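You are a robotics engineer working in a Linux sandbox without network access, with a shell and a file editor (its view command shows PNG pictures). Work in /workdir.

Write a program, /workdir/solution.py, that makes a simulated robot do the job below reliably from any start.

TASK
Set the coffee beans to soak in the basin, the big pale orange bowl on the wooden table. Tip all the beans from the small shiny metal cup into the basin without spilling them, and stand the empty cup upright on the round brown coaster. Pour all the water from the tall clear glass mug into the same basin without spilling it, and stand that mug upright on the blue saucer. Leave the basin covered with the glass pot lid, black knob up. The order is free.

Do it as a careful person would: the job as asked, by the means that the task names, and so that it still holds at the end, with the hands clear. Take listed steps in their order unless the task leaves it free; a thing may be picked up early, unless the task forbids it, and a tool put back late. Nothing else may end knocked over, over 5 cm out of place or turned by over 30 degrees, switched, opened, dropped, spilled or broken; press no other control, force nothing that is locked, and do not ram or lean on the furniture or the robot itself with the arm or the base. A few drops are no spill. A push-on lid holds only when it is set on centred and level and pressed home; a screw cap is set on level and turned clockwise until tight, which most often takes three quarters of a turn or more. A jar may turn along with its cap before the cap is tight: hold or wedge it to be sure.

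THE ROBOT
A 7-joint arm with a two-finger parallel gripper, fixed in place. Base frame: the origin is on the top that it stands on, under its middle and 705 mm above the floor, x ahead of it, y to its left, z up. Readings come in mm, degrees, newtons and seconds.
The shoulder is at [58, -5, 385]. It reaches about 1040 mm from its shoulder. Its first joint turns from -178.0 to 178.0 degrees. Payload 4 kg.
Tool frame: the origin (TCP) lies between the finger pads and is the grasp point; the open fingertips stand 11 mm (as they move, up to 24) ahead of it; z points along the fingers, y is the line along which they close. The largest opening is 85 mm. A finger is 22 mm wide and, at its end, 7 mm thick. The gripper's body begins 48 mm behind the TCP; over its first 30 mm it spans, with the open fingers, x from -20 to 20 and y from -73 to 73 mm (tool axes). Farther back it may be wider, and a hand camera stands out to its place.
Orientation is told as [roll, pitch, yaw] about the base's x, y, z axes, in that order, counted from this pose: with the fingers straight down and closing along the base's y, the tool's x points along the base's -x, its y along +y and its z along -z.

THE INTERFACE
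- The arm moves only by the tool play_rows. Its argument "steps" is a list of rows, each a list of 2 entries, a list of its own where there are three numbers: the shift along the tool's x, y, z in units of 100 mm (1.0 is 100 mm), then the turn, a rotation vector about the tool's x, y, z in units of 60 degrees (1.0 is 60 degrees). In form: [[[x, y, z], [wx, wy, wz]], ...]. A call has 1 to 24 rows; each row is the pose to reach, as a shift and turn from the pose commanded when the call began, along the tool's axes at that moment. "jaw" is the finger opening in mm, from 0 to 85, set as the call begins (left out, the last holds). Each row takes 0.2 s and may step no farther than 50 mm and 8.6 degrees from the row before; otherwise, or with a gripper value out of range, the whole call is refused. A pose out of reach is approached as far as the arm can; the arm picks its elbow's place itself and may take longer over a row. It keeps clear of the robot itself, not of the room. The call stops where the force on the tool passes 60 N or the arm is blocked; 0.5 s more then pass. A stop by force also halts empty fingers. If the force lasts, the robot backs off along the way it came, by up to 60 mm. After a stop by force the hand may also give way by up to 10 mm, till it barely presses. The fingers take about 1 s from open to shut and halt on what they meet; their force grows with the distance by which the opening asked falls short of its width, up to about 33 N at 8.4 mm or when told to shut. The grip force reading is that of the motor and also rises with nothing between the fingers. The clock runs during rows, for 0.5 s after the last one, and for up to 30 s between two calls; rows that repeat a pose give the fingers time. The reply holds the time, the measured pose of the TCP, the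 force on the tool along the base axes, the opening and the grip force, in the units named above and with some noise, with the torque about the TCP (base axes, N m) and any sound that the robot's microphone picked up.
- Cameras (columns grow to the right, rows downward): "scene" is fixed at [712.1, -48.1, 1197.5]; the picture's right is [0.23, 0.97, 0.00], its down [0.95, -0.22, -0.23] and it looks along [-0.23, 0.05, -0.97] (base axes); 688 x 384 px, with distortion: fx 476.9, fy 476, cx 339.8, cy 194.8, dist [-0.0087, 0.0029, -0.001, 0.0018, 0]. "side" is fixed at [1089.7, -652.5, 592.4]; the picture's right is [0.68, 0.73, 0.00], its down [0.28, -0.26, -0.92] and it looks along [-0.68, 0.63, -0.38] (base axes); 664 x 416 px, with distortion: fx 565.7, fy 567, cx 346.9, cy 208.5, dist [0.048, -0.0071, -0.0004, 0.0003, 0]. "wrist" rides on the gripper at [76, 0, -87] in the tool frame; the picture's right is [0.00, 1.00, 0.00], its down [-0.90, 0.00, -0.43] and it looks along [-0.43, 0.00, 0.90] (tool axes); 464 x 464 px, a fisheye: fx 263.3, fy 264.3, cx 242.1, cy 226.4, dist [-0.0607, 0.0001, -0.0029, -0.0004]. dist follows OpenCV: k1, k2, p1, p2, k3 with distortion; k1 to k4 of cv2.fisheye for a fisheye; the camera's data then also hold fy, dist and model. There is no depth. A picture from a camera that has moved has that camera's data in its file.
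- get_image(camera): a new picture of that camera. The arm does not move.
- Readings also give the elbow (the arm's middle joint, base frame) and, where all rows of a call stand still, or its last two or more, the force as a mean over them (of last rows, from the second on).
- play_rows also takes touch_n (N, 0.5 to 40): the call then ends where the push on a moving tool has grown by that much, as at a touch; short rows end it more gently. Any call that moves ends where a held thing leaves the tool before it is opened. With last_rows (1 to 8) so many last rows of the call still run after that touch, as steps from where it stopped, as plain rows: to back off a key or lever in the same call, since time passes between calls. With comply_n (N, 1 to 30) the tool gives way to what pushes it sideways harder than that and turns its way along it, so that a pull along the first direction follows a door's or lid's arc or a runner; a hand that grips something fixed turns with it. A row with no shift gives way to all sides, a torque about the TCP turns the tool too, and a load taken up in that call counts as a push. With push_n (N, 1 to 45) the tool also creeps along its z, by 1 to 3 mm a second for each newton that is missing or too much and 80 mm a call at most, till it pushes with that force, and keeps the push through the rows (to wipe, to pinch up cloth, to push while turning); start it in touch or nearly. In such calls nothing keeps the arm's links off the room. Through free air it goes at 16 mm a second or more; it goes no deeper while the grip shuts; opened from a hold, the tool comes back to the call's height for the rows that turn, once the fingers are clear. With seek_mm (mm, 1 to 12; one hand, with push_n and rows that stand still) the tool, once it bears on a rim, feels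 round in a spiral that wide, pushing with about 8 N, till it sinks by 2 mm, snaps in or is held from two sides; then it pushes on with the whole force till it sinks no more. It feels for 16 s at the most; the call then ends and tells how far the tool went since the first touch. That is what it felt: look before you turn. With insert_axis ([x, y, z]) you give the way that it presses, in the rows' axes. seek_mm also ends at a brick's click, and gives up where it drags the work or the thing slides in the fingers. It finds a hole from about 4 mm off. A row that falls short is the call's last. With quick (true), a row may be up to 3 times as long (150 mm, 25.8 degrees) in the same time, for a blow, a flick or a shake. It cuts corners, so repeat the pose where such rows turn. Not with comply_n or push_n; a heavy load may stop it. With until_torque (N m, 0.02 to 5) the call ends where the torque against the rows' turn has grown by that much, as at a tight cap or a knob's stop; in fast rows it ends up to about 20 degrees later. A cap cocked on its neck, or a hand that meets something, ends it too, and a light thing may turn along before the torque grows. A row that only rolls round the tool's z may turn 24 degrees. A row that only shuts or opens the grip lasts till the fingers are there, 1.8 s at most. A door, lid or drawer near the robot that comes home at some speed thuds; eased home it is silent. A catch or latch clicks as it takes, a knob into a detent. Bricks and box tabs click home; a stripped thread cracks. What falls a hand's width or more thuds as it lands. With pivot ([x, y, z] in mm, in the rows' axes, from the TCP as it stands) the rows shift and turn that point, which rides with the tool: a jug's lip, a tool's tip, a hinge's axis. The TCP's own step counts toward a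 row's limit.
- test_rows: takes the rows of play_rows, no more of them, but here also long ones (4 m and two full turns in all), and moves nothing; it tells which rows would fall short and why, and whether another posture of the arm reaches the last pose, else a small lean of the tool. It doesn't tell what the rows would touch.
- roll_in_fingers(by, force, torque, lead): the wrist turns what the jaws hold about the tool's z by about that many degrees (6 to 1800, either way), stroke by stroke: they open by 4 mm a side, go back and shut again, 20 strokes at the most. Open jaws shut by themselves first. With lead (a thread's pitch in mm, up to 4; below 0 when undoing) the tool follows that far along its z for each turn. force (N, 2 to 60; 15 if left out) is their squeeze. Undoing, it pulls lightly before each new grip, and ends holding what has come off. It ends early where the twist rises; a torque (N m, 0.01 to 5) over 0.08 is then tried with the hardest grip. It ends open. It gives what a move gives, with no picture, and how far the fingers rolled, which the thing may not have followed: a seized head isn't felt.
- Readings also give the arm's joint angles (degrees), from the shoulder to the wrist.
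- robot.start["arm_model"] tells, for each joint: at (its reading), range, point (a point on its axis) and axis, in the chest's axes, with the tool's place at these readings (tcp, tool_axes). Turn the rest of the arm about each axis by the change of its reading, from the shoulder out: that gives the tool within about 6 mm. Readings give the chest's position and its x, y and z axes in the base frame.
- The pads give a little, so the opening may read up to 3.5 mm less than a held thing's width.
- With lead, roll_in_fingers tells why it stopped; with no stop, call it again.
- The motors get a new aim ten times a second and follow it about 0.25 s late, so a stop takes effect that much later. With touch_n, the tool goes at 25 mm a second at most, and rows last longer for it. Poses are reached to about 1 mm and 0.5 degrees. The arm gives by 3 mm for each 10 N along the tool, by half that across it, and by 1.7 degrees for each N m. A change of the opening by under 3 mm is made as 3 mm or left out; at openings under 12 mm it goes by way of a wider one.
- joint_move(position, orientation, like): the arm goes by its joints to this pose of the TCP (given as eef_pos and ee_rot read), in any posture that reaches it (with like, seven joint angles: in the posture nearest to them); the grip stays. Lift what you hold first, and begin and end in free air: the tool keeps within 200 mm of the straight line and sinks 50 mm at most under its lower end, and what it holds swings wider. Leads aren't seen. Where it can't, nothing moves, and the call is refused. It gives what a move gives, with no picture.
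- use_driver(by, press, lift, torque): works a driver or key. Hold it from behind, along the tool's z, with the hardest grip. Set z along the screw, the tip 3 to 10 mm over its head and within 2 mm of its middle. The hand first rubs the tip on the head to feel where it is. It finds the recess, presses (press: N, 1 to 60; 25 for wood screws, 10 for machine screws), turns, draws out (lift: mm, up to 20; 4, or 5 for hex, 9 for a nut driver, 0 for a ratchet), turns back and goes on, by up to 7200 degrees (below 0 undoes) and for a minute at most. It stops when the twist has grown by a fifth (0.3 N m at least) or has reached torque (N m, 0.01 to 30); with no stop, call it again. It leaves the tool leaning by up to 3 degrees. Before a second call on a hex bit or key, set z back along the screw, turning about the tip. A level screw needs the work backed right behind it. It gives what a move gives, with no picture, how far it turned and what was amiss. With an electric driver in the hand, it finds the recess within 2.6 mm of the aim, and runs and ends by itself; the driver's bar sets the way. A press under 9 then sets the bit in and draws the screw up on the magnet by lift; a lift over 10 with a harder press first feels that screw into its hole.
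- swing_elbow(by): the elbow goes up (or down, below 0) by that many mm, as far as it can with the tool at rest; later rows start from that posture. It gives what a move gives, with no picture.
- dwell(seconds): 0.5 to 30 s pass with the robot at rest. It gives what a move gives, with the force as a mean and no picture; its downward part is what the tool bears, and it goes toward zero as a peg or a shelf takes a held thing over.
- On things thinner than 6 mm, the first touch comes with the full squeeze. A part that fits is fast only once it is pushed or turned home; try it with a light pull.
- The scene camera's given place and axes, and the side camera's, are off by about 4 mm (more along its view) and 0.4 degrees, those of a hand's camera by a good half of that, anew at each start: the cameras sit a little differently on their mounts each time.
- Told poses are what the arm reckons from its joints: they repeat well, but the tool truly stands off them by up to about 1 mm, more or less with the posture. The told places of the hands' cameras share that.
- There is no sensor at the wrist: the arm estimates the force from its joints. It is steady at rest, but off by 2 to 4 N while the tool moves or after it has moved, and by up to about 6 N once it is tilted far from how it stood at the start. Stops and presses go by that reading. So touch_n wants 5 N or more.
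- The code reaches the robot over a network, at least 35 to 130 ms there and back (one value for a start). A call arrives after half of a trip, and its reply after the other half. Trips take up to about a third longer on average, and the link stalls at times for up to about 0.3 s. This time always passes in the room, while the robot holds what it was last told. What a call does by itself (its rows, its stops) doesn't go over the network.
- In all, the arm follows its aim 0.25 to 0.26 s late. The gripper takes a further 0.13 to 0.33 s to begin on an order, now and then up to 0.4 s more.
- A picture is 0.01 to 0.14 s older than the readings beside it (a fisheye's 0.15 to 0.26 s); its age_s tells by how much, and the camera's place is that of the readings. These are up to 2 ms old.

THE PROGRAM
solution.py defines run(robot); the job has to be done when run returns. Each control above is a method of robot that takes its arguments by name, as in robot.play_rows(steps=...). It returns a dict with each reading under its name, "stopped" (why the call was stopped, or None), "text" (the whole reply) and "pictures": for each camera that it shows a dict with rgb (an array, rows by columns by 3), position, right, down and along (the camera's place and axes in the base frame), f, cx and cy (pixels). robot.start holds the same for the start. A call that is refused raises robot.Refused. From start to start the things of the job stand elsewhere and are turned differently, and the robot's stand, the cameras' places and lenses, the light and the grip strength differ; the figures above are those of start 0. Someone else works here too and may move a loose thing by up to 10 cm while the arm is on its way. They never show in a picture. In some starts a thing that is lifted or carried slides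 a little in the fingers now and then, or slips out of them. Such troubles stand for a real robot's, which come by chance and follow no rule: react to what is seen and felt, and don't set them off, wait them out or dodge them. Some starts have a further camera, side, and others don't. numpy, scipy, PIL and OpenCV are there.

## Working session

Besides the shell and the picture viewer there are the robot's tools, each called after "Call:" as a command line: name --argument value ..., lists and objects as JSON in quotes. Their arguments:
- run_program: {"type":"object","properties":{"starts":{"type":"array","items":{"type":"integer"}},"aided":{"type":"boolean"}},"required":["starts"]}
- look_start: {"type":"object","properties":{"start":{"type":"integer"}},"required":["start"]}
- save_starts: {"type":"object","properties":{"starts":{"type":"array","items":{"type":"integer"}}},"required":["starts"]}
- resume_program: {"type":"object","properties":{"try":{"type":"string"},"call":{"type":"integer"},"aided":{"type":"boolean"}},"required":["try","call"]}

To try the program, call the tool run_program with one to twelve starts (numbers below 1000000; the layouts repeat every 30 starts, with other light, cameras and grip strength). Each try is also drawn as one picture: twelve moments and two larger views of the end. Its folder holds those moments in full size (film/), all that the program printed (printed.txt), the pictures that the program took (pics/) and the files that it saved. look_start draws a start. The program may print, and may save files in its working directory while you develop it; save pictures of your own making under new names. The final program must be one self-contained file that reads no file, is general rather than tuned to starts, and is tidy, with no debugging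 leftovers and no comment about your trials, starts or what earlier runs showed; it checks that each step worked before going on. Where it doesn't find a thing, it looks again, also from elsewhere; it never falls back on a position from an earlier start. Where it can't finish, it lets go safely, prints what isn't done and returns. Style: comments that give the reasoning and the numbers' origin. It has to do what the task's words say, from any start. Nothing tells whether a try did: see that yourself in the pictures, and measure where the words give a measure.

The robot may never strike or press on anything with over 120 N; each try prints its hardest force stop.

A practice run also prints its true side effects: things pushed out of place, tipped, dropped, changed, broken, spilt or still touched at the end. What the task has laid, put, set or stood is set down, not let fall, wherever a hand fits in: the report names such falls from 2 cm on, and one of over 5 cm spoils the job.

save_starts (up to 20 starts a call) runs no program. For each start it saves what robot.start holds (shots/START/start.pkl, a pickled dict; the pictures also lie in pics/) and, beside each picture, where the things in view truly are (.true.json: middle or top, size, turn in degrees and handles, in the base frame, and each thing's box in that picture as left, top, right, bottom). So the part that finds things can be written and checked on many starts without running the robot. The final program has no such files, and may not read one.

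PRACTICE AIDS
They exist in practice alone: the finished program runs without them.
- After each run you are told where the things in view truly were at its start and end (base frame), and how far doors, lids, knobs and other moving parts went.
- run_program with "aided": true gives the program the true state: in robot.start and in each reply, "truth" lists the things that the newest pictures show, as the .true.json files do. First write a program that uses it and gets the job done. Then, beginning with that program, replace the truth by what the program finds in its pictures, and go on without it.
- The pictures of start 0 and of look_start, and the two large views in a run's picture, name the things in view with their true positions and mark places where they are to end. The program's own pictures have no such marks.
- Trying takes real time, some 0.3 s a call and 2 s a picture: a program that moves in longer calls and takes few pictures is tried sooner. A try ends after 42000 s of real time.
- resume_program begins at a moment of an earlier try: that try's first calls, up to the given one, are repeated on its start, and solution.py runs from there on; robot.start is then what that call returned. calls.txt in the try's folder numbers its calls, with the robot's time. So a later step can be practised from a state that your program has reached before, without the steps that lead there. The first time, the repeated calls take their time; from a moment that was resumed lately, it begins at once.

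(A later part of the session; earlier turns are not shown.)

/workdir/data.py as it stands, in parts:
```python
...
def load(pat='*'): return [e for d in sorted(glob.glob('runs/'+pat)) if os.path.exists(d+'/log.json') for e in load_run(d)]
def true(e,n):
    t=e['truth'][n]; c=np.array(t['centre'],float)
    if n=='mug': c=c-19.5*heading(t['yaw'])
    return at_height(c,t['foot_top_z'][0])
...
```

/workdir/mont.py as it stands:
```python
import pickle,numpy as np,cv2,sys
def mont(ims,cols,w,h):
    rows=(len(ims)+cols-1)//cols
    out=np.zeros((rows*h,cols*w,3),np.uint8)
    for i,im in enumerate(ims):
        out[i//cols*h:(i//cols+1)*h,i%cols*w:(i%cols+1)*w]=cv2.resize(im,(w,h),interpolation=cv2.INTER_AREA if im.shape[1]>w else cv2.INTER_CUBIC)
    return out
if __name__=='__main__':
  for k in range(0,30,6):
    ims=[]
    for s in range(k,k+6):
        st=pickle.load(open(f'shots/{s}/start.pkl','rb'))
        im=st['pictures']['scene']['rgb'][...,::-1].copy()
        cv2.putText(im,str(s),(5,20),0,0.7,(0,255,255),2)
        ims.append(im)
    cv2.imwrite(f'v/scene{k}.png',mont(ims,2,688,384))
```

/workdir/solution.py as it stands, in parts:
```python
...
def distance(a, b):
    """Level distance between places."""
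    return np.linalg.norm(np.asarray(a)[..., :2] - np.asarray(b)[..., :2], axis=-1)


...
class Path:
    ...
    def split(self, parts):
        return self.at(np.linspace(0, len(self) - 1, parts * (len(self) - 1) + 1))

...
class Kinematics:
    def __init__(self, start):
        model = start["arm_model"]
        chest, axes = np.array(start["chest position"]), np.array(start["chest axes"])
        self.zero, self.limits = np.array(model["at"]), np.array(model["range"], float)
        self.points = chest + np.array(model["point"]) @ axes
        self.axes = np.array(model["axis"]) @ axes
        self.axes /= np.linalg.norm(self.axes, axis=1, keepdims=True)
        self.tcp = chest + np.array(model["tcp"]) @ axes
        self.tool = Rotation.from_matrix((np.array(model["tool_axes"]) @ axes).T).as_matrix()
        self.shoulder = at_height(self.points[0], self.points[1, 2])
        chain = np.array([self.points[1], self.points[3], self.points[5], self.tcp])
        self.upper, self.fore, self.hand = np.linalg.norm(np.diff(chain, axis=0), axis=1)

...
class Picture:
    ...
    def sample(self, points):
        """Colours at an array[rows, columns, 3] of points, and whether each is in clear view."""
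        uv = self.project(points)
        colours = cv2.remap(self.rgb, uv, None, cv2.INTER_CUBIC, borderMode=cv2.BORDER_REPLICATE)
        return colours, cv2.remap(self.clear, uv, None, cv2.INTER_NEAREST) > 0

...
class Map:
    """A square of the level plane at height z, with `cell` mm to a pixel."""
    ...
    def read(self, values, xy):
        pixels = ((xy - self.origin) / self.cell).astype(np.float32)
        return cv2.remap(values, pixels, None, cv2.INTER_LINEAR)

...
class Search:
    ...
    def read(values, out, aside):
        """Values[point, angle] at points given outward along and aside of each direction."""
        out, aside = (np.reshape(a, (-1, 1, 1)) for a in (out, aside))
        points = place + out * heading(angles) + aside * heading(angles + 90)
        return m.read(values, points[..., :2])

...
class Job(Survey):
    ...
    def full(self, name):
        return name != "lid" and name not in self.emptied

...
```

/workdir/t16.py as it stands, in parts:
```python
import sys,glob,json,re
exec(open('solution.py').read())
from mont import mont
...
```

View /workdir/v/t.png

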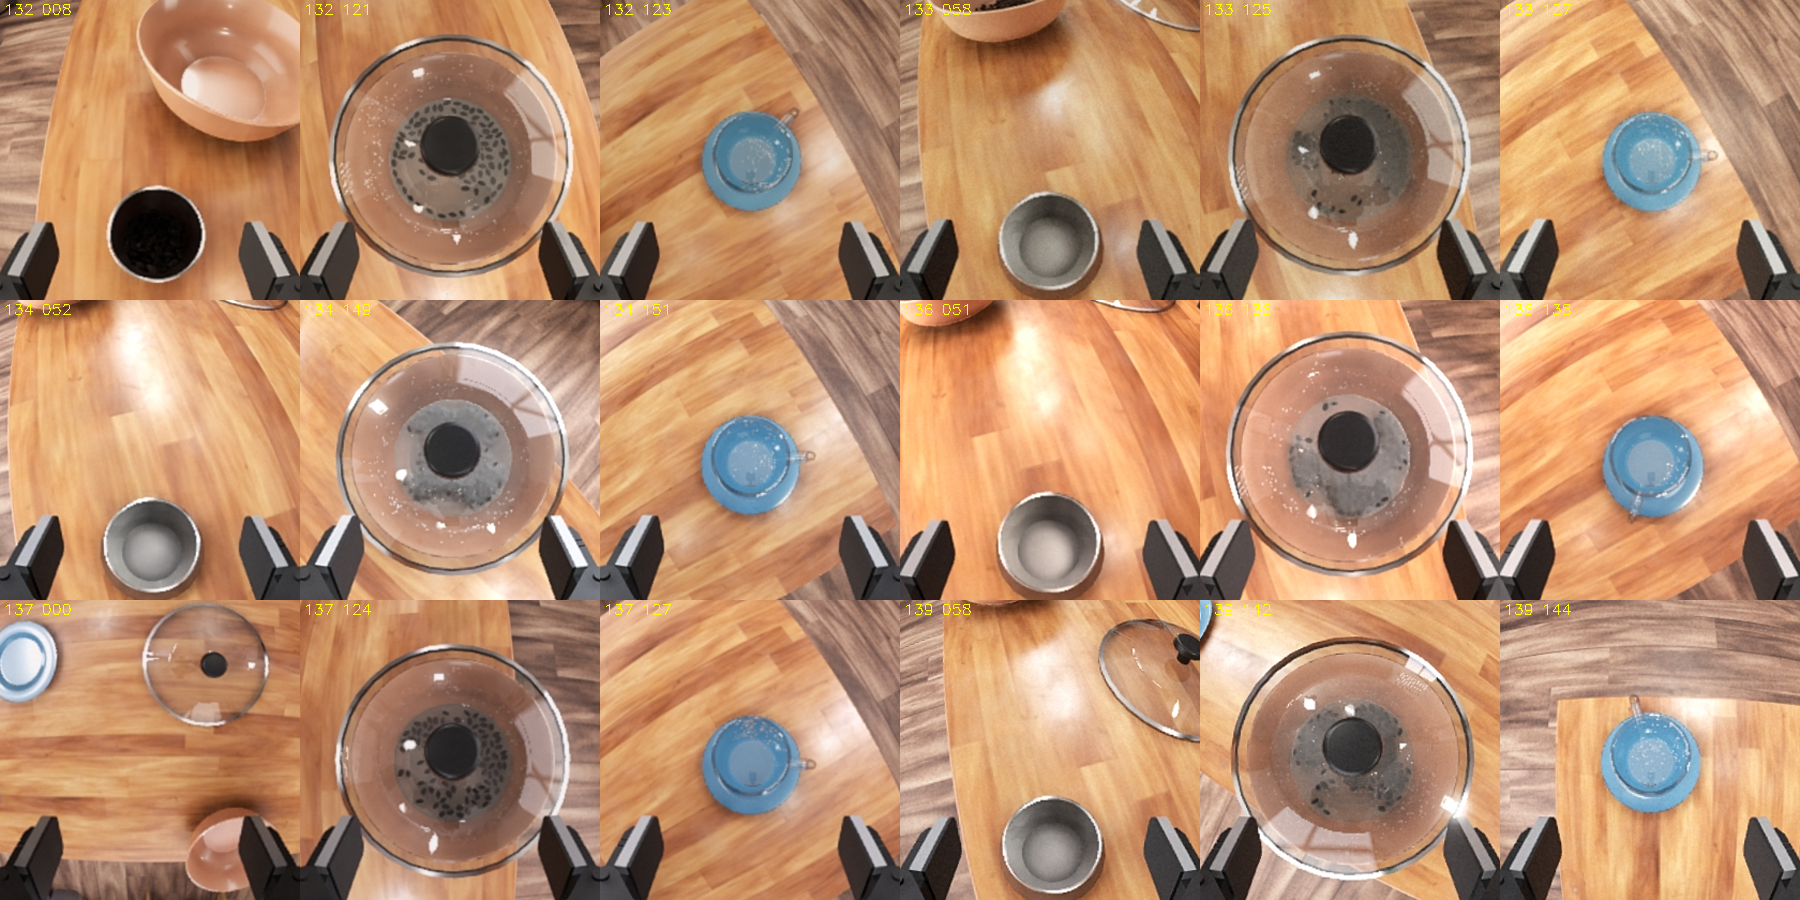

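```bash
cd /workdir; cat > t17.py <<'E'
import sys,glob,json
exec(open('solution.py').read())
from mont import mont
ims=[]
def add(f,crop=None):
    im=cv2.imread(f)
    if crop: im=im[crop]
    im=cv2.resize(im,(400,400)); cv2.putText(im,f.split('start')[1].replace('/pics/',' '),(3,14),0,.5,(0,255,255),1); ims.append(im)
for s in (120,132,137):
    fs=sorted(glob.glob(f'runs/015_start{s}/pics/*.png')); k=[i for i,f in enumerate(fs) if f.endswith('scene.png') and int(f.split('/')[-1][:3])>30][0]; add(fs[k-1])
add('runs/015_start131/pics/033_wrist.png'); add('runs/015_start131/pics/042_scene.png',np.s_[:,150:534]); add('runs/015_start131/pics/044_wrist.png'); add('runs/015_start131/pics/050_wrist.png'); add('runs/015_start131/pics/073_wrist.png')
cv2.imwrite('v/t.png',mont(ims,4,400,400))
E
python3 t17.py
```

```text
(no output)
```

View /workdir/v/t.png

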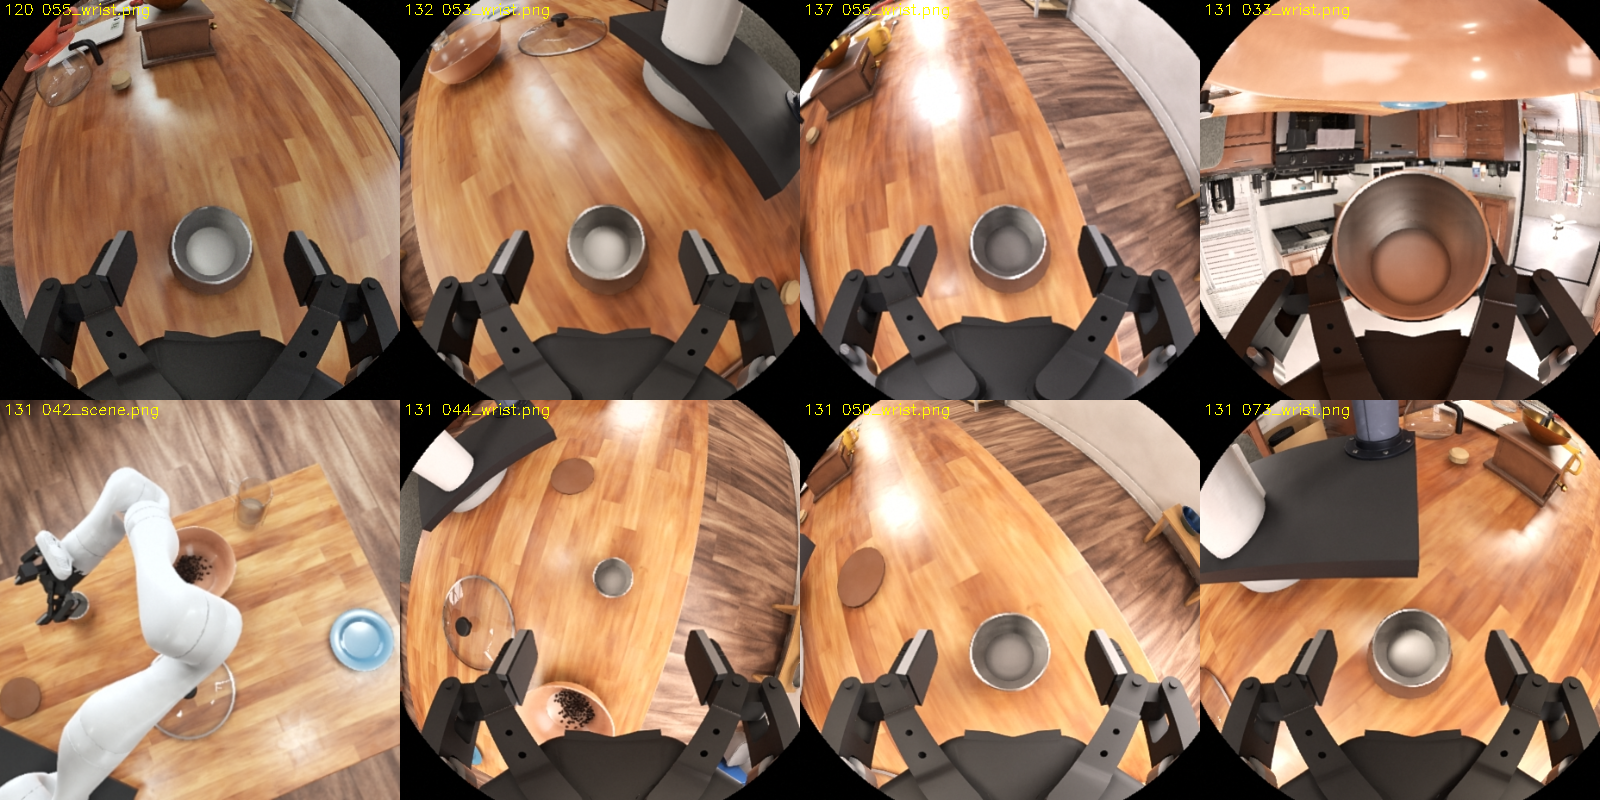

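Call:
run_program --starts '[301,302,304,305,307,310,315,318,320,321,322,323]' --aided false

```text
start 301: the program ran to its end; ended at 307 s after 128 calls; force stops 0; side effects: none; picture: runs/016_start301/film.png
truly, at the start (base frame, mm): cup of coffee beans middle [455.0, 104.0, 35.0], turned -27.0 degrees; popcorn bowl middle [457.0, -252.0, 43.0], turned 131.0 degrees; cork coaster middle [398.0, -35.0, 3.0], turned -114.0 degrees; glass mug middle [484.0, -778.0, 75.0], turned 127.0 degrees; saucer middle [209.0, -682.0, 8.0], turned -140.0 degrees; glass pot lid middle [150.0, -300.0, 28.0], turned -90.0 degrees
truly, at the end (base frame, mm): cup of coffee beans middle [398.0, -36.0, 41.0], turned -41.0 degrees; popcorn bowl middle [457.0, -252.0, 43.0], turned 131.0 degrees; cork coaster middle [398.0, -35.0, 3.0], turned -114.0 degrees; glass mug middle [196.0, -695.0, 80.0], turned -141.0 degrees; saucer middle [209.0, -682.0, 8.0], turned -140.0 degrees; glass pot lid middle [455.0, -251.0, 114.0], turned -90.0 degrees
truly, parts that move: coffee mill drawer slides from 0 (shut) to 75 (open) mm: 0 at the start, 0 to 0 on the way, 0 at the end

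start 302: the program ran to its end; ended at 245 s after 108 calls; force stops 0; side effects: none; picture: runs/016_start302/film.png
truly, at the start (base frame, mm): cup of coffee beans middle [305.0, 431.0, 35.0], turned -24.0 degrees; popcorn bowl middle [371.0, 251.0, 43.0], turned 38.0 degrees; cork coaster middle [29.0, 344.0, 3.0], turned -101.0 degrees; glass mug middle [542.0, 78.0, 75.0], turned 70.0 degrees; saucer middle [687.0, -129.0, 8.0], turned -6.0 degrees; glass pot lid middle [260.0, -230.0, 28.0], turned -98.0 degrees
truly, at the end (base frame, mm): cup of coffee beans middle [30.0, 345.0, 41.0], turned -25.0 degrees; popcorn bowl middle [295.0, 227.0, 43.0], turned 38.0 degrees; cork coaster middle [29.0, 344.0, 3.0], turned -101.0 degrees; glass mug middle [703.0, -118.0, 80.0], turned 41.0 degrees; saucer middle [687.0, -129.0, 8.0], turned -6.0 degrees; glass pot lid middle [295.0, 228.0, 114.0], turned -99.0 degrees
truly, parts that move: coffee mill drawer slides from 0 (shut) to 75 (open) mm: 0 at the start, 0 to 0 on the way, 0 at the end
Setback: the basin has been moved.

start 304: the program ran to its end; ended at 1315 s after 681 calls; force stops 0; side effects: bean cup tipped; picture: runs/016_start304/film.png
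truly, at the start (base frame, mm): cup of coffee beans middle [269.0, 522.0, 35.0], turned -172.0 degrees; popcorn bowl middle [446.0, 376.0, 43.0], turned -176.0 degrees; cork coaster middle [187.0, 770.0, 3.0], turned -174.0 degrees; glass mug middle [424.0, -79.0, 75.0], turned 25.0 degrees; saucer middle [454.0, 125.0, 8.0], turned -40.0 degrees; glass pot lid middle [150.0, 350.0, 28.0], turned -90.0 degrees
truly, at the end (base frame, mm): cup of coffee beans middle [200.0, 639.0, 30.0], turned -81.0 degrees; popcorn bowl middle [446.0, 376.0, 43.0], turned -176.0 degrees; cork coaster middle [187.0, 770.0, 3.0], turned -174.0 degrees; glass mug middle [469.0, 133.0, 80.0], turned 38.0 degrees; saucer middle [454.0, 125.0, 8.0], turned -40.0 degrees; glass pot lid middle [444.0, 375.0, 114.0], turned -90.0 degrees
truly, parts that move: coffee mill drawer slides from 0 (shut) to 75 (open) mm: 0 at the start, 0 to 0 on the way, 0 at the end
Setback: a move fell short (stopped in row 6: the held thing left the tool; the commanded pose is now the measured one).
Setback: a move fell short (stopped in row 6: the held thing left the tool; the commanded pose is now the measured one).
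Setback: not found: cup.
Setback: not found: cup.
Setback: not found: cup.
Setback: not found: cup.
Setback: the lid met something over the basin.
Setback: not found: cup.
Setback: not found: cup.
Setback: not found: cup.
Setback: not found: cup.
Setback: not found: cup.
Setback: not found: cup.
Setback: not found: cup.
Setback: not found: cup.
Setback: not found: cup.
Setback: not found: cup.
Setback: not found: cup.
Setback: not found: cup.
Setback: not found: cup.
Setback: not found: cup.
Setback: not found: cup.
Not done: the cup is not on the coaster.

start 305: the program ran to its end; ended at 328 s after 139 calls; force stops 0; side effects: none; picture: runs/016_start305/film.png
truly, at the start (base frame, mm): cup of coffee beans middle [207.0, 189.0, 35.0], turned -136.0 degrees; popcorn bowl middle [631.0, 3.0, 43.0], turned 47.0 degrees; cork coaster middle [252.0, 387.0, 3.0], turned -60.0 degrees; glass mug middle [860.0, -131.0, 75.0], turned -163.0 degrees; saucer middle [547.0, -462.0, 8.0], turned 40.0 degrees; glass pot lid middle [354.0, -141.0, 28.0], turned -45.0 degrees
truly, at the end (base frame, mm): cup of coffee beans middle [250.0, 387.0, 41.0], turned 174.0 degrees; popcorn bowl middle [631.0, 3.0, 43.0], turned 47.0 degrees; cork coaster middle [252.0, 387.0, 3.0], turned -61.0 degrees; glass mug middle [537.0, -479.0, 80.0], turned -125.0 degrees; saucer middle [547.0, -462.0, 8.0], turned 40.0 degrees; glass pot lid middle [630.0, 3.0, 114.0], turned -75.0 degrees
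truly, parts that move: coffee mill drawer slides from 0 (shut) to 75 (open) mm: 0 at the start, 0 to 0 on the way, 0 at the end
Setback: the mug stands off the middle of the saucer.

start 307: the program ran to its end; ended at 260 s after 108 calls; force stops 0; side effects: none; picture: runs/016_start307/film.png
truly, at the start (base frame, mm): cup of coffee beans middle [367.0, 84.0, 35.0], turned -140.0 degrees; popcorn bowl middle [479.0, -384.0, 43.0], turned 174.0 degrees; cork coaster middle [328.0, -97.0, 3.0], turned -63.0 degrees; glass mug middle [383.0, -724.0, 75.0], turned 88.0 degrees; saucer middle [187.0, -662.0, 8.0], turned -65.0 degrees; glass pot lid middle [150.0, -350.0, 28.0], turned -90.0 degrees
truly, at the end (base frame, mm): cup of coffee beans middle [327.0, -98.0, 41.0], turned -156.0 degrees; popcorn bowl middle [479.0, -384.0, 43.0], turned 174.0 degrees; cork coaster middle [328.0, -97.0, 3.0], turned -63.0 degrees; glass mug middle [203.0, -679.0, 80.0], turned -41.0 degrees; saucer middle [187.0, -662.0, 8.0], turned -65.0 degrees; glass pot lid middle [479.0, -385.0, 114.0], turned -90.0 degrees
truly, parts that move: coffee mill drawer slides from 0 (shut) to 75 (open) mm: 0 at the start, 0 to 0 on the way, 0 at the end; coffee mill crank turns from 0 (shut) to 360 (open) degrees: 0 at the start, 0 to 0 on the way, 0 at the end

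start 310: the program ran to its end; ended at 256 s after 104 calls; force stops 0; side effects: none; picture: runs/016_start310/film.png
truly, at the start (base frame, mm): cup of coffee beans middle [445.0, 185.0, 35.0], turned 89.0 degrees; popcorn bowl middle [591.0, 62.0, 43.0], turned 39.0 degrees; cork coaster middle [187.0, 219.0, 3.0], turned 60.0 degrees; glass mug middle [818.0, -99.0, 75.0], turned -71.0 degrees; saucer middle [520.0, -297.0, 8.0], turned -180.0 degrees; glass pot lid middle [354.0, -141.0, 28.0], turned -45.0 degrees
truly, at the end (base frame, mm): cup of coffee beans middle [187.0, 218.0, 41.0], turned -15.0 degrees; popcorn bowl middle [591.0, 62.0, 43.0], turned 39.0 degrees; cork coaster middle [187.0, 219.0, 3.0], turned 60.0 degrees; glass mug middle [521.0, -314.0, 80.0], turned -90.0 degrees; saucer middle [520.0, -297.0, 8.0], turned -180.0 degrees; glass pot lid middle [591.0, 63.0, 114.0], turned -45.0 degrees
truly, parts that move: coffee mill drawer slides from 0 (shut) to 75 (open) mm: 0 at the start, 0 to 0 on the way, 0 at the end

start 315: the program ran to its end; ended at 235 s after 103 calls; force stops 0; side effects: none; picture: runs/016_start315/film.png
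truly, at the start (base frame, mm): cup of coffee beans middle [370.0, -203.0, 35.0], turned -177.0 degrees; popcorn bowl middle [404.0, -417.0, 43.0], turned -173.0 degrees; cork coaster middle [508.0, 36.0, 3.0], turned 25.0 degrees; glass mug middle [525.0, -809.0, 75.0], turned -86.0 degrees; saucer middle [206.0, -626.0, 8.0], turned -74.0 degrees; glass pot lid middle [150.0, -350.0, 28.0], turned -90.0 degrees
truly, at the end (base frame, mm): cup of coffee beans middle [510.0, 36.0, 41.0], turned -135.0 degrees; popcorn bowl middle [404.0, -417.0, 43.0], turned -173.0 degrees; cork coaster middle [508.0, 36.0, 3.0], turned 25.0 degrees; glass mug middle [204.0, -646.0, 80.0], turned -100.0 degrees; saucer middle [206.0, -626.0, 8.0], turned -74.0 degrees; glass pot lid middle [404.0, -415.0, 114.0], turned -90.0 degrees
truly, parts that move: coffee mill drawer slides from 0 (shut) to 75 (open) mm: 0 at the start, 0 to 0 on the way, 0 at the end

start 318: the program ran to its end; ended at 270 s after 115 calls; force stops 0; side effects: none; picture: runs/016_start318/film.png
truly, at the start (base frame, mm): cup of coffee beans middle [428.0, -217.0, 35.0], turned 49.0 degrees; popcorn bowl middle [419.0, -484.0, 43.0], turned 35.0 degrees; cork coaster middle [455.0, -3.0, 3.0], turned -2.0 degrees; glass mug middle [334.0, -780.0, 75.0], turned 103.0 degrees; saucer middle [136.0, -702.0, 8.0], turned -68.0 degrees; glass pot lid middle [150.0, -350.0, 28.0], turned -90.0 degrees
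truly, at the end (base frame, mm): cup of coffee beans middle [454.0, -5.0, 41.0], turned 78.0 degrees; popcorn bowl middle [419.0, -484.0, 43.0], turned 35.0 degrees; cork coaster middle [455.0, -3.0, 3.0], turned -2.0 degrees; glass mug middle [150.0, -714.0, 80.0], turned -46.0 degrees; saucer middle [136.0, -702.0, 8.0], turned -68.0 degrees; glass pot lid middle [419.0, -485.0, 114.0], turned -107.0 degrees
Setback: the lid has been moved.

start 320: the program ran to its end; ended at 229 s after 100 calls; force stops 0; side effects: none; picture: runs/016_start320/film.png
truly, at the start (base frame, mm): cup of coffee beans middle [428.0, -61.0, 35.0], turned -69.0 degrees; popcorn bowl middle [466.0, -336.0, 43.0], turned 13.0 degrees; cork coaster middle [304.0, -6.0, 3.0], turned 29.0 degrees; glass mug middle [305.0, -546.0, 75.0], turned 53.0 degrees; saucer middle [100.0, -548.0, 8.0], turned -9.0 degrees; glass pot lid middle [150.0, -300.0, 28.0], turned -90.0 degrees
truly, at the end (base frame, mm): cup of coffee beans middle [304.0, -8.0, 41.0], turned -8.0 degrees; popcorn bowl middle [466.0, -336.0, 43.0], turned 13.0 degrees; cork coaster middle [304.0, -6.0, 3.0], turned 29.0 degrees; glass mug middle [106.0, -532.0, 80.0], turned 60.0 degrees; saucer middle [100.0, -548.0, 8.0], turned -9.0 degrees; glass pot lid middle [465.0, -336.0, 114.0], turned -90.0 degrees

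start 321: the program ran to its end; ended at 242 s after 103 calls; force stops 0; side effects: none; picture: runs/016_start321/film.png
truly, at the start (base frame, mm): cup of coffee beans middle [513.0, 42.0, 35.0], turned -143.0 degrees; popcorn bowl middle [458.0, -390.0, 43.0], turned 169.0 degrees; cork coaster middle [388.0, 82.0, 3.0], turned 39.0 degrees; glass mug middle [418.0, -629.0, 75.0], turned -53.0 degrees; saucer middle [212.0, -696.0, 8.0], turned -50.0 degrees; glass pot lid middle [150.0, -350.0, 28.0], turned -90.0 degrees
truly, at the end (base frame, mm): cup of coffee beans middle [387.0, 81.0, 41.0], turned 155.0 degrees; popcorn bowl middle [458.0, -390.0, 43.0], turned 169.0 degrees; cork coaster middle [388.0, 82.0, 3.0], turned 39.0 degrees; glass mug middle [209.0, -715.0, 80.0], turned -101.0 degrees; saucer middle [212.0, -696.0, 8.0], turned -50.0 degrees; glass pot lid middle [457.0, -389.0, 114.0], turned -90.0 degrees
truly, parts that move: coffee mill drawer slides from 0 (shut) to 75 (open) mm: 0 at the start, 0 to 0 on the way, 0 at the end; coffee mill crank turns from 0 (shut) to 360 (open) degrees: 0 at the start, 0 to 0 on the way, 0 at the end

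start 322: the program ran to its end; ended at 288 s after 120 calls; force stops 0; side effects: none; picture: runs/016_start322/film.png
truly, at the start (base frame, mm): cup of coffee beans middle [463.0, -5.0, 35.0], turned -11.0 degrees; popcorn bowl middle [394.0, -402.0, 43.0], turned -86.0 degrees; cork coaster middle [470.0, -131.0, 3.0], turned -68.0 degrees; glass mug middle [330.0, -759.0, 75.0], turned -135.0 degrees; saucer middle [73.0, -727.0, 8.0], turned -69.0 degrees; glass pot lid middle [150.0, -350.0, 28.0], turned -90.0 degrees
truly, at the end (base frame, mm): cup of coffee beans middle [472.0, -126.0, 41.0], turned -59.0 degrees; popcorn bowl middle [394.0, -402.0, 43.0], turned -86.0 degrees; cork coaster middle [470.0, -131.0, 3.0], turned -68.0 degrees; glass mug middle [59.0, -744.0, 80.0], turned -133.0 degrees; saucer middle [73.0, -727.0, 8.0], turned -69.0 degrees; glass pot lid middle [394.0, -401.0, 114.0], turned -90.0 degrees
Setback: the mug has slid in the fingers.

start 323: the program ran to its end; ended at 281 s after 118 calls; force stops 0; side effects: none; picture: runs/016_start323/film.png
truly, at the start (base frame, mm): cup of coffee beans middle [352.0, 34.0, 35.0], turned 60.0 degrees; popcorn bowl middle [426.0, -365.0, 43.0], turned -25.0 degrees; cork coaster middle [276.0, -132.0, 3.0], turned -59.0 degrees; glass mug middle [377.0, -783.0, 75.0], turned -109.0 degrees; saucer middle [171.0, -727.0, 8.0], turned 111.0 degrees; glass pot lid middle [150.0, -350.0, 28.0], turned -90.0 degrees
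truly, at the end (base frame, mm): cup of coffee beans middle [277.0, -131.0, 41.0], turned 44.0 degrees; popcorn bowl middle [426.0, -365.0, 43.0], turned -25.0 degrees; cork coaster middle [276.0, -132.0, 3.0], turned -59.0 degrees; glass mug middle [156.0, -739.0, 80.0], turned -158.0 degrees; saucer middle [171.0, -727.0, 8.0], turned 111.0 degrees; glass pot lid middle [426.0, -364.0, 114.0], turned -91.0 degrees
truly, parts that move: coffee mill drawer slides from 0 (shut) to 75 (open) mm: 0 at the start, 0 to 0 on the way, 0 at the end
Setback: the fingers missed the lid.
```

```bash
cd /workdir; head -100 runs/016_start304/calls.txt | awk '{printf "%s:%s:%s ", $1,$2,substr($4,1,4)}'; echo; ls runs/016_start304/pics | grep png | head -60 | tr '\n' ' '; cat > t17.py <<'E'
import sys,glob,json
exec(open('solution.py').read())
from mont import mont
ims=[]
fs=sorted(glob.glob('runs/016_start304/pics/*.png'))[3:]
for f in fs[5:29]:
    im=cv2.imread(f); j=json.load(open(f[:-4]+'.json'))
    if 'scene' in f: im=im[:,:384] if 0 else im
    im=cv2.resize(im,(320,320)); cv2.putText(im,f.split('/')[-1][:-4]+str(np.round(j['position']).astype(int)),(3,14),0,.45,(0,255,255),1); ims.append(im)
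cv2.imwrite('v/t.png',mont(ims,6,320,320))
E
python3 t17.py
```

```text
1:0.1:get_ 2:6.2:join 3:6.3:get_ 4:16.1:join 5:18.8:join 6:21.7:join 7:21.7:get_ 8:23.4:play 9:23.4:get_ 10:27.6:play 11:30.2:play 12:30.3:get_ 13:35.9:play 14:35.9:get_ 15:36.9:test 16:39.0:play 17:41.2:play 18:41.3:get_ 19:44.1:play 20:47.9:play 21:47.9:get_ 22:52.9:play 23:57.2:play 24:61.6:play 25:63.7:dwel 26:63.7:get_ 27:69.1:play 28:69.2:test 29:72.6:play 30:74.2:play 31:76.1:play 32:79.3:play 33:81.5:play 34:83.0:play 35:83.1:get_ 36:87.3:join 37:87.4:get_ 38:91.4:join 39:93.4:join 40:95.3:join 41:100.7:join 42:100.7:get_ 43:102.4:play 44:102.4:get_ 45:106.6:play 46:109.3:play 47:113.5:play 48:113.5:get_ 49:114.2:test 50:116.0:play 51:118.0:play 52:121.3:play 53:123.5:play 54:125.0:play 55:125.1:get_ 56:128.5:join 57:128.5:get_ 58:129.7:play 59:134.1:play 60:138.6:play 61:138.7:get_ 62:142.7:join 63:144.9:join 64:145.0:get_ 65:150.7:join 66:150.7:get_ 67:153.9:join 68:154.0:get_ 69:157.2:join 70:157.2:get_ 71:159.7:join 72:159.8:get_ 73:164.8:join 74:169.7:join 75:169.8:get_ 76:172.5:join 77:172.6:get_ 78:175.2:join 79:177.5:join 80:177.6:get_ 81:180.5:join 82:180.6:get_ 83:183.4:join 84:183.4:get_ 85:186.6:join 86:186.7:get_ 87:186.9:get_ 88:188.7:play 89:193.0:play 90:193.0:get_ 91:197.7:play 92:201.9:play 93:201.9:get_ 94:207.4:join 95:209.8:join 96:209.8:get_ 97:213.0:join 98:213.1:get_ 99:216.0:join 100:216.0:get_ 
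000_scene.png 000_side.png 000_wrist.png 001_scene.png 004_wrist.png 010_wrist.png 012_wrist.png 016_wrist.png 019_wrist.png 024_wrist.png 028_wrist.png 035_wrist.png 047_scene.png 049_wrist.png 059_wrist.png 061_wrist.png 067_wrist.png 075_scene.png 077_wrist.png 082_scene.png 085_wrist.png 088_wrist.png 090_wrist.png 092_wrist.png 095_wrist.png 099_wrist.png 101_wrist.png 104_wrist.png 107_wrist.png 109_wrist.png 111_wrist.png 112_scene.png 115_scene.png 118_scene.png 121_wrist.png 124_wrist.png 126_wrist.png 128_wrist.png 130_wrist.png 133_wrist.png 136_wrist.png 138_wrist.png 140_wrist.png 143_wrist.png 144_scene.png 147_scene.png 150_scene.png 153_wrist.png 155_wrist.png 158_wrist.png 160_wrist.png 162_wrist.png 164_wrist.png 168_wrist.png 170_wrist.png 172_wrist.png 174_wrist.png 175_scene.png 178_scene.png 181_scene.png 
```

View /workdir/v/t.png

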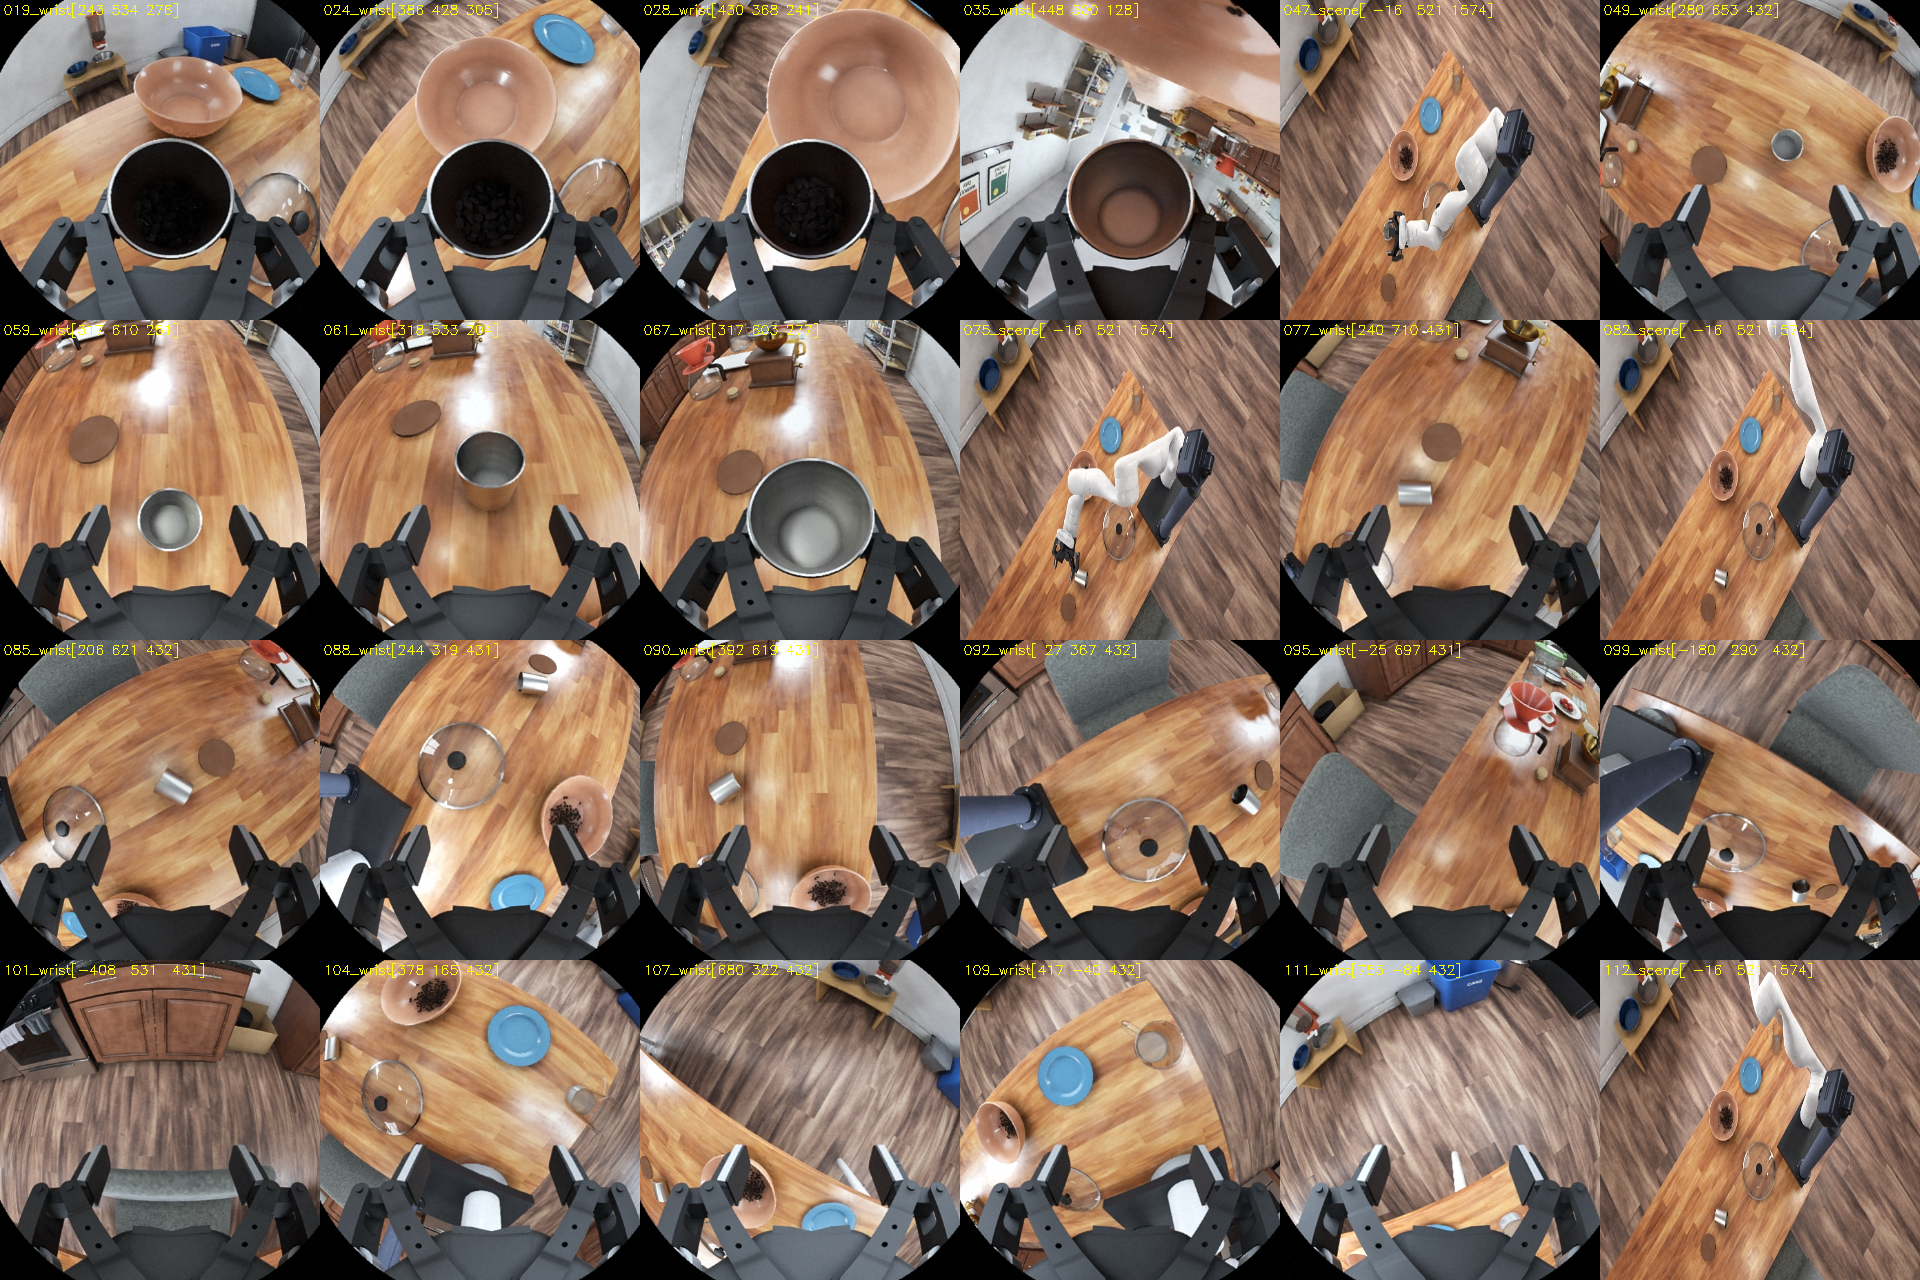

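```bash
cd /workdir; cp -r src old/src_v4; python3 - <<'E'
import json,glob
for f in glob.glob('/workdir/shots/4/pics/*scene.true.json'):
    for t in json.load(open(f))['things']:
        if 'cup' in t['name']: print(t)
E
cat > t17.py <<'E'
import sys,glob,json
exec(open('solution.py').read())
from mont import mont
ims=[]; c=np.array([200,639,0.]); seen=[]
for f in sorted(glob.glob('runs/016_start304/pics/*wrist.png')):
    if int(f.split('/')[-1][:3])<77: continue
    j=json.load(open(f[:-4]+'.json')); j['rgb']=cv2.imread(f)[...,::-1]; p=Picture(j)
    if distance(p.position,c)>420 or any(np.linalg.norm(p.position-s)<40 for s in seen): continue
    seen.append(p.position); m=Map(p,c,80,30,.5); im=p.sample(np.dstack([m.xy,np.full(m.xy.shape[:2],30)]))[0][:320,:320,::-1].copy()
    cv2.putText(im,f.split('/')[-1][:3]+str(np.round(p.position-c).astype(int)),(3,14),0,.45,(0,255,255),1); ims.append(im)
print(len(ims)); cv2.imwrite('v/t.png',mont(ims[:15],5,320,320))
E
python3 t17.py
```

```text
{'name': 'cup of coffee beans', 'centre': [269.0, 522.0, 35.0], 'size': [64.0, 62.0, 70.0], 'yaw': -172.0, 'tilt': 0, 'foot_top_z': [0.0, 70.0], 'box': [407, 211, 430, 234]}
17
```

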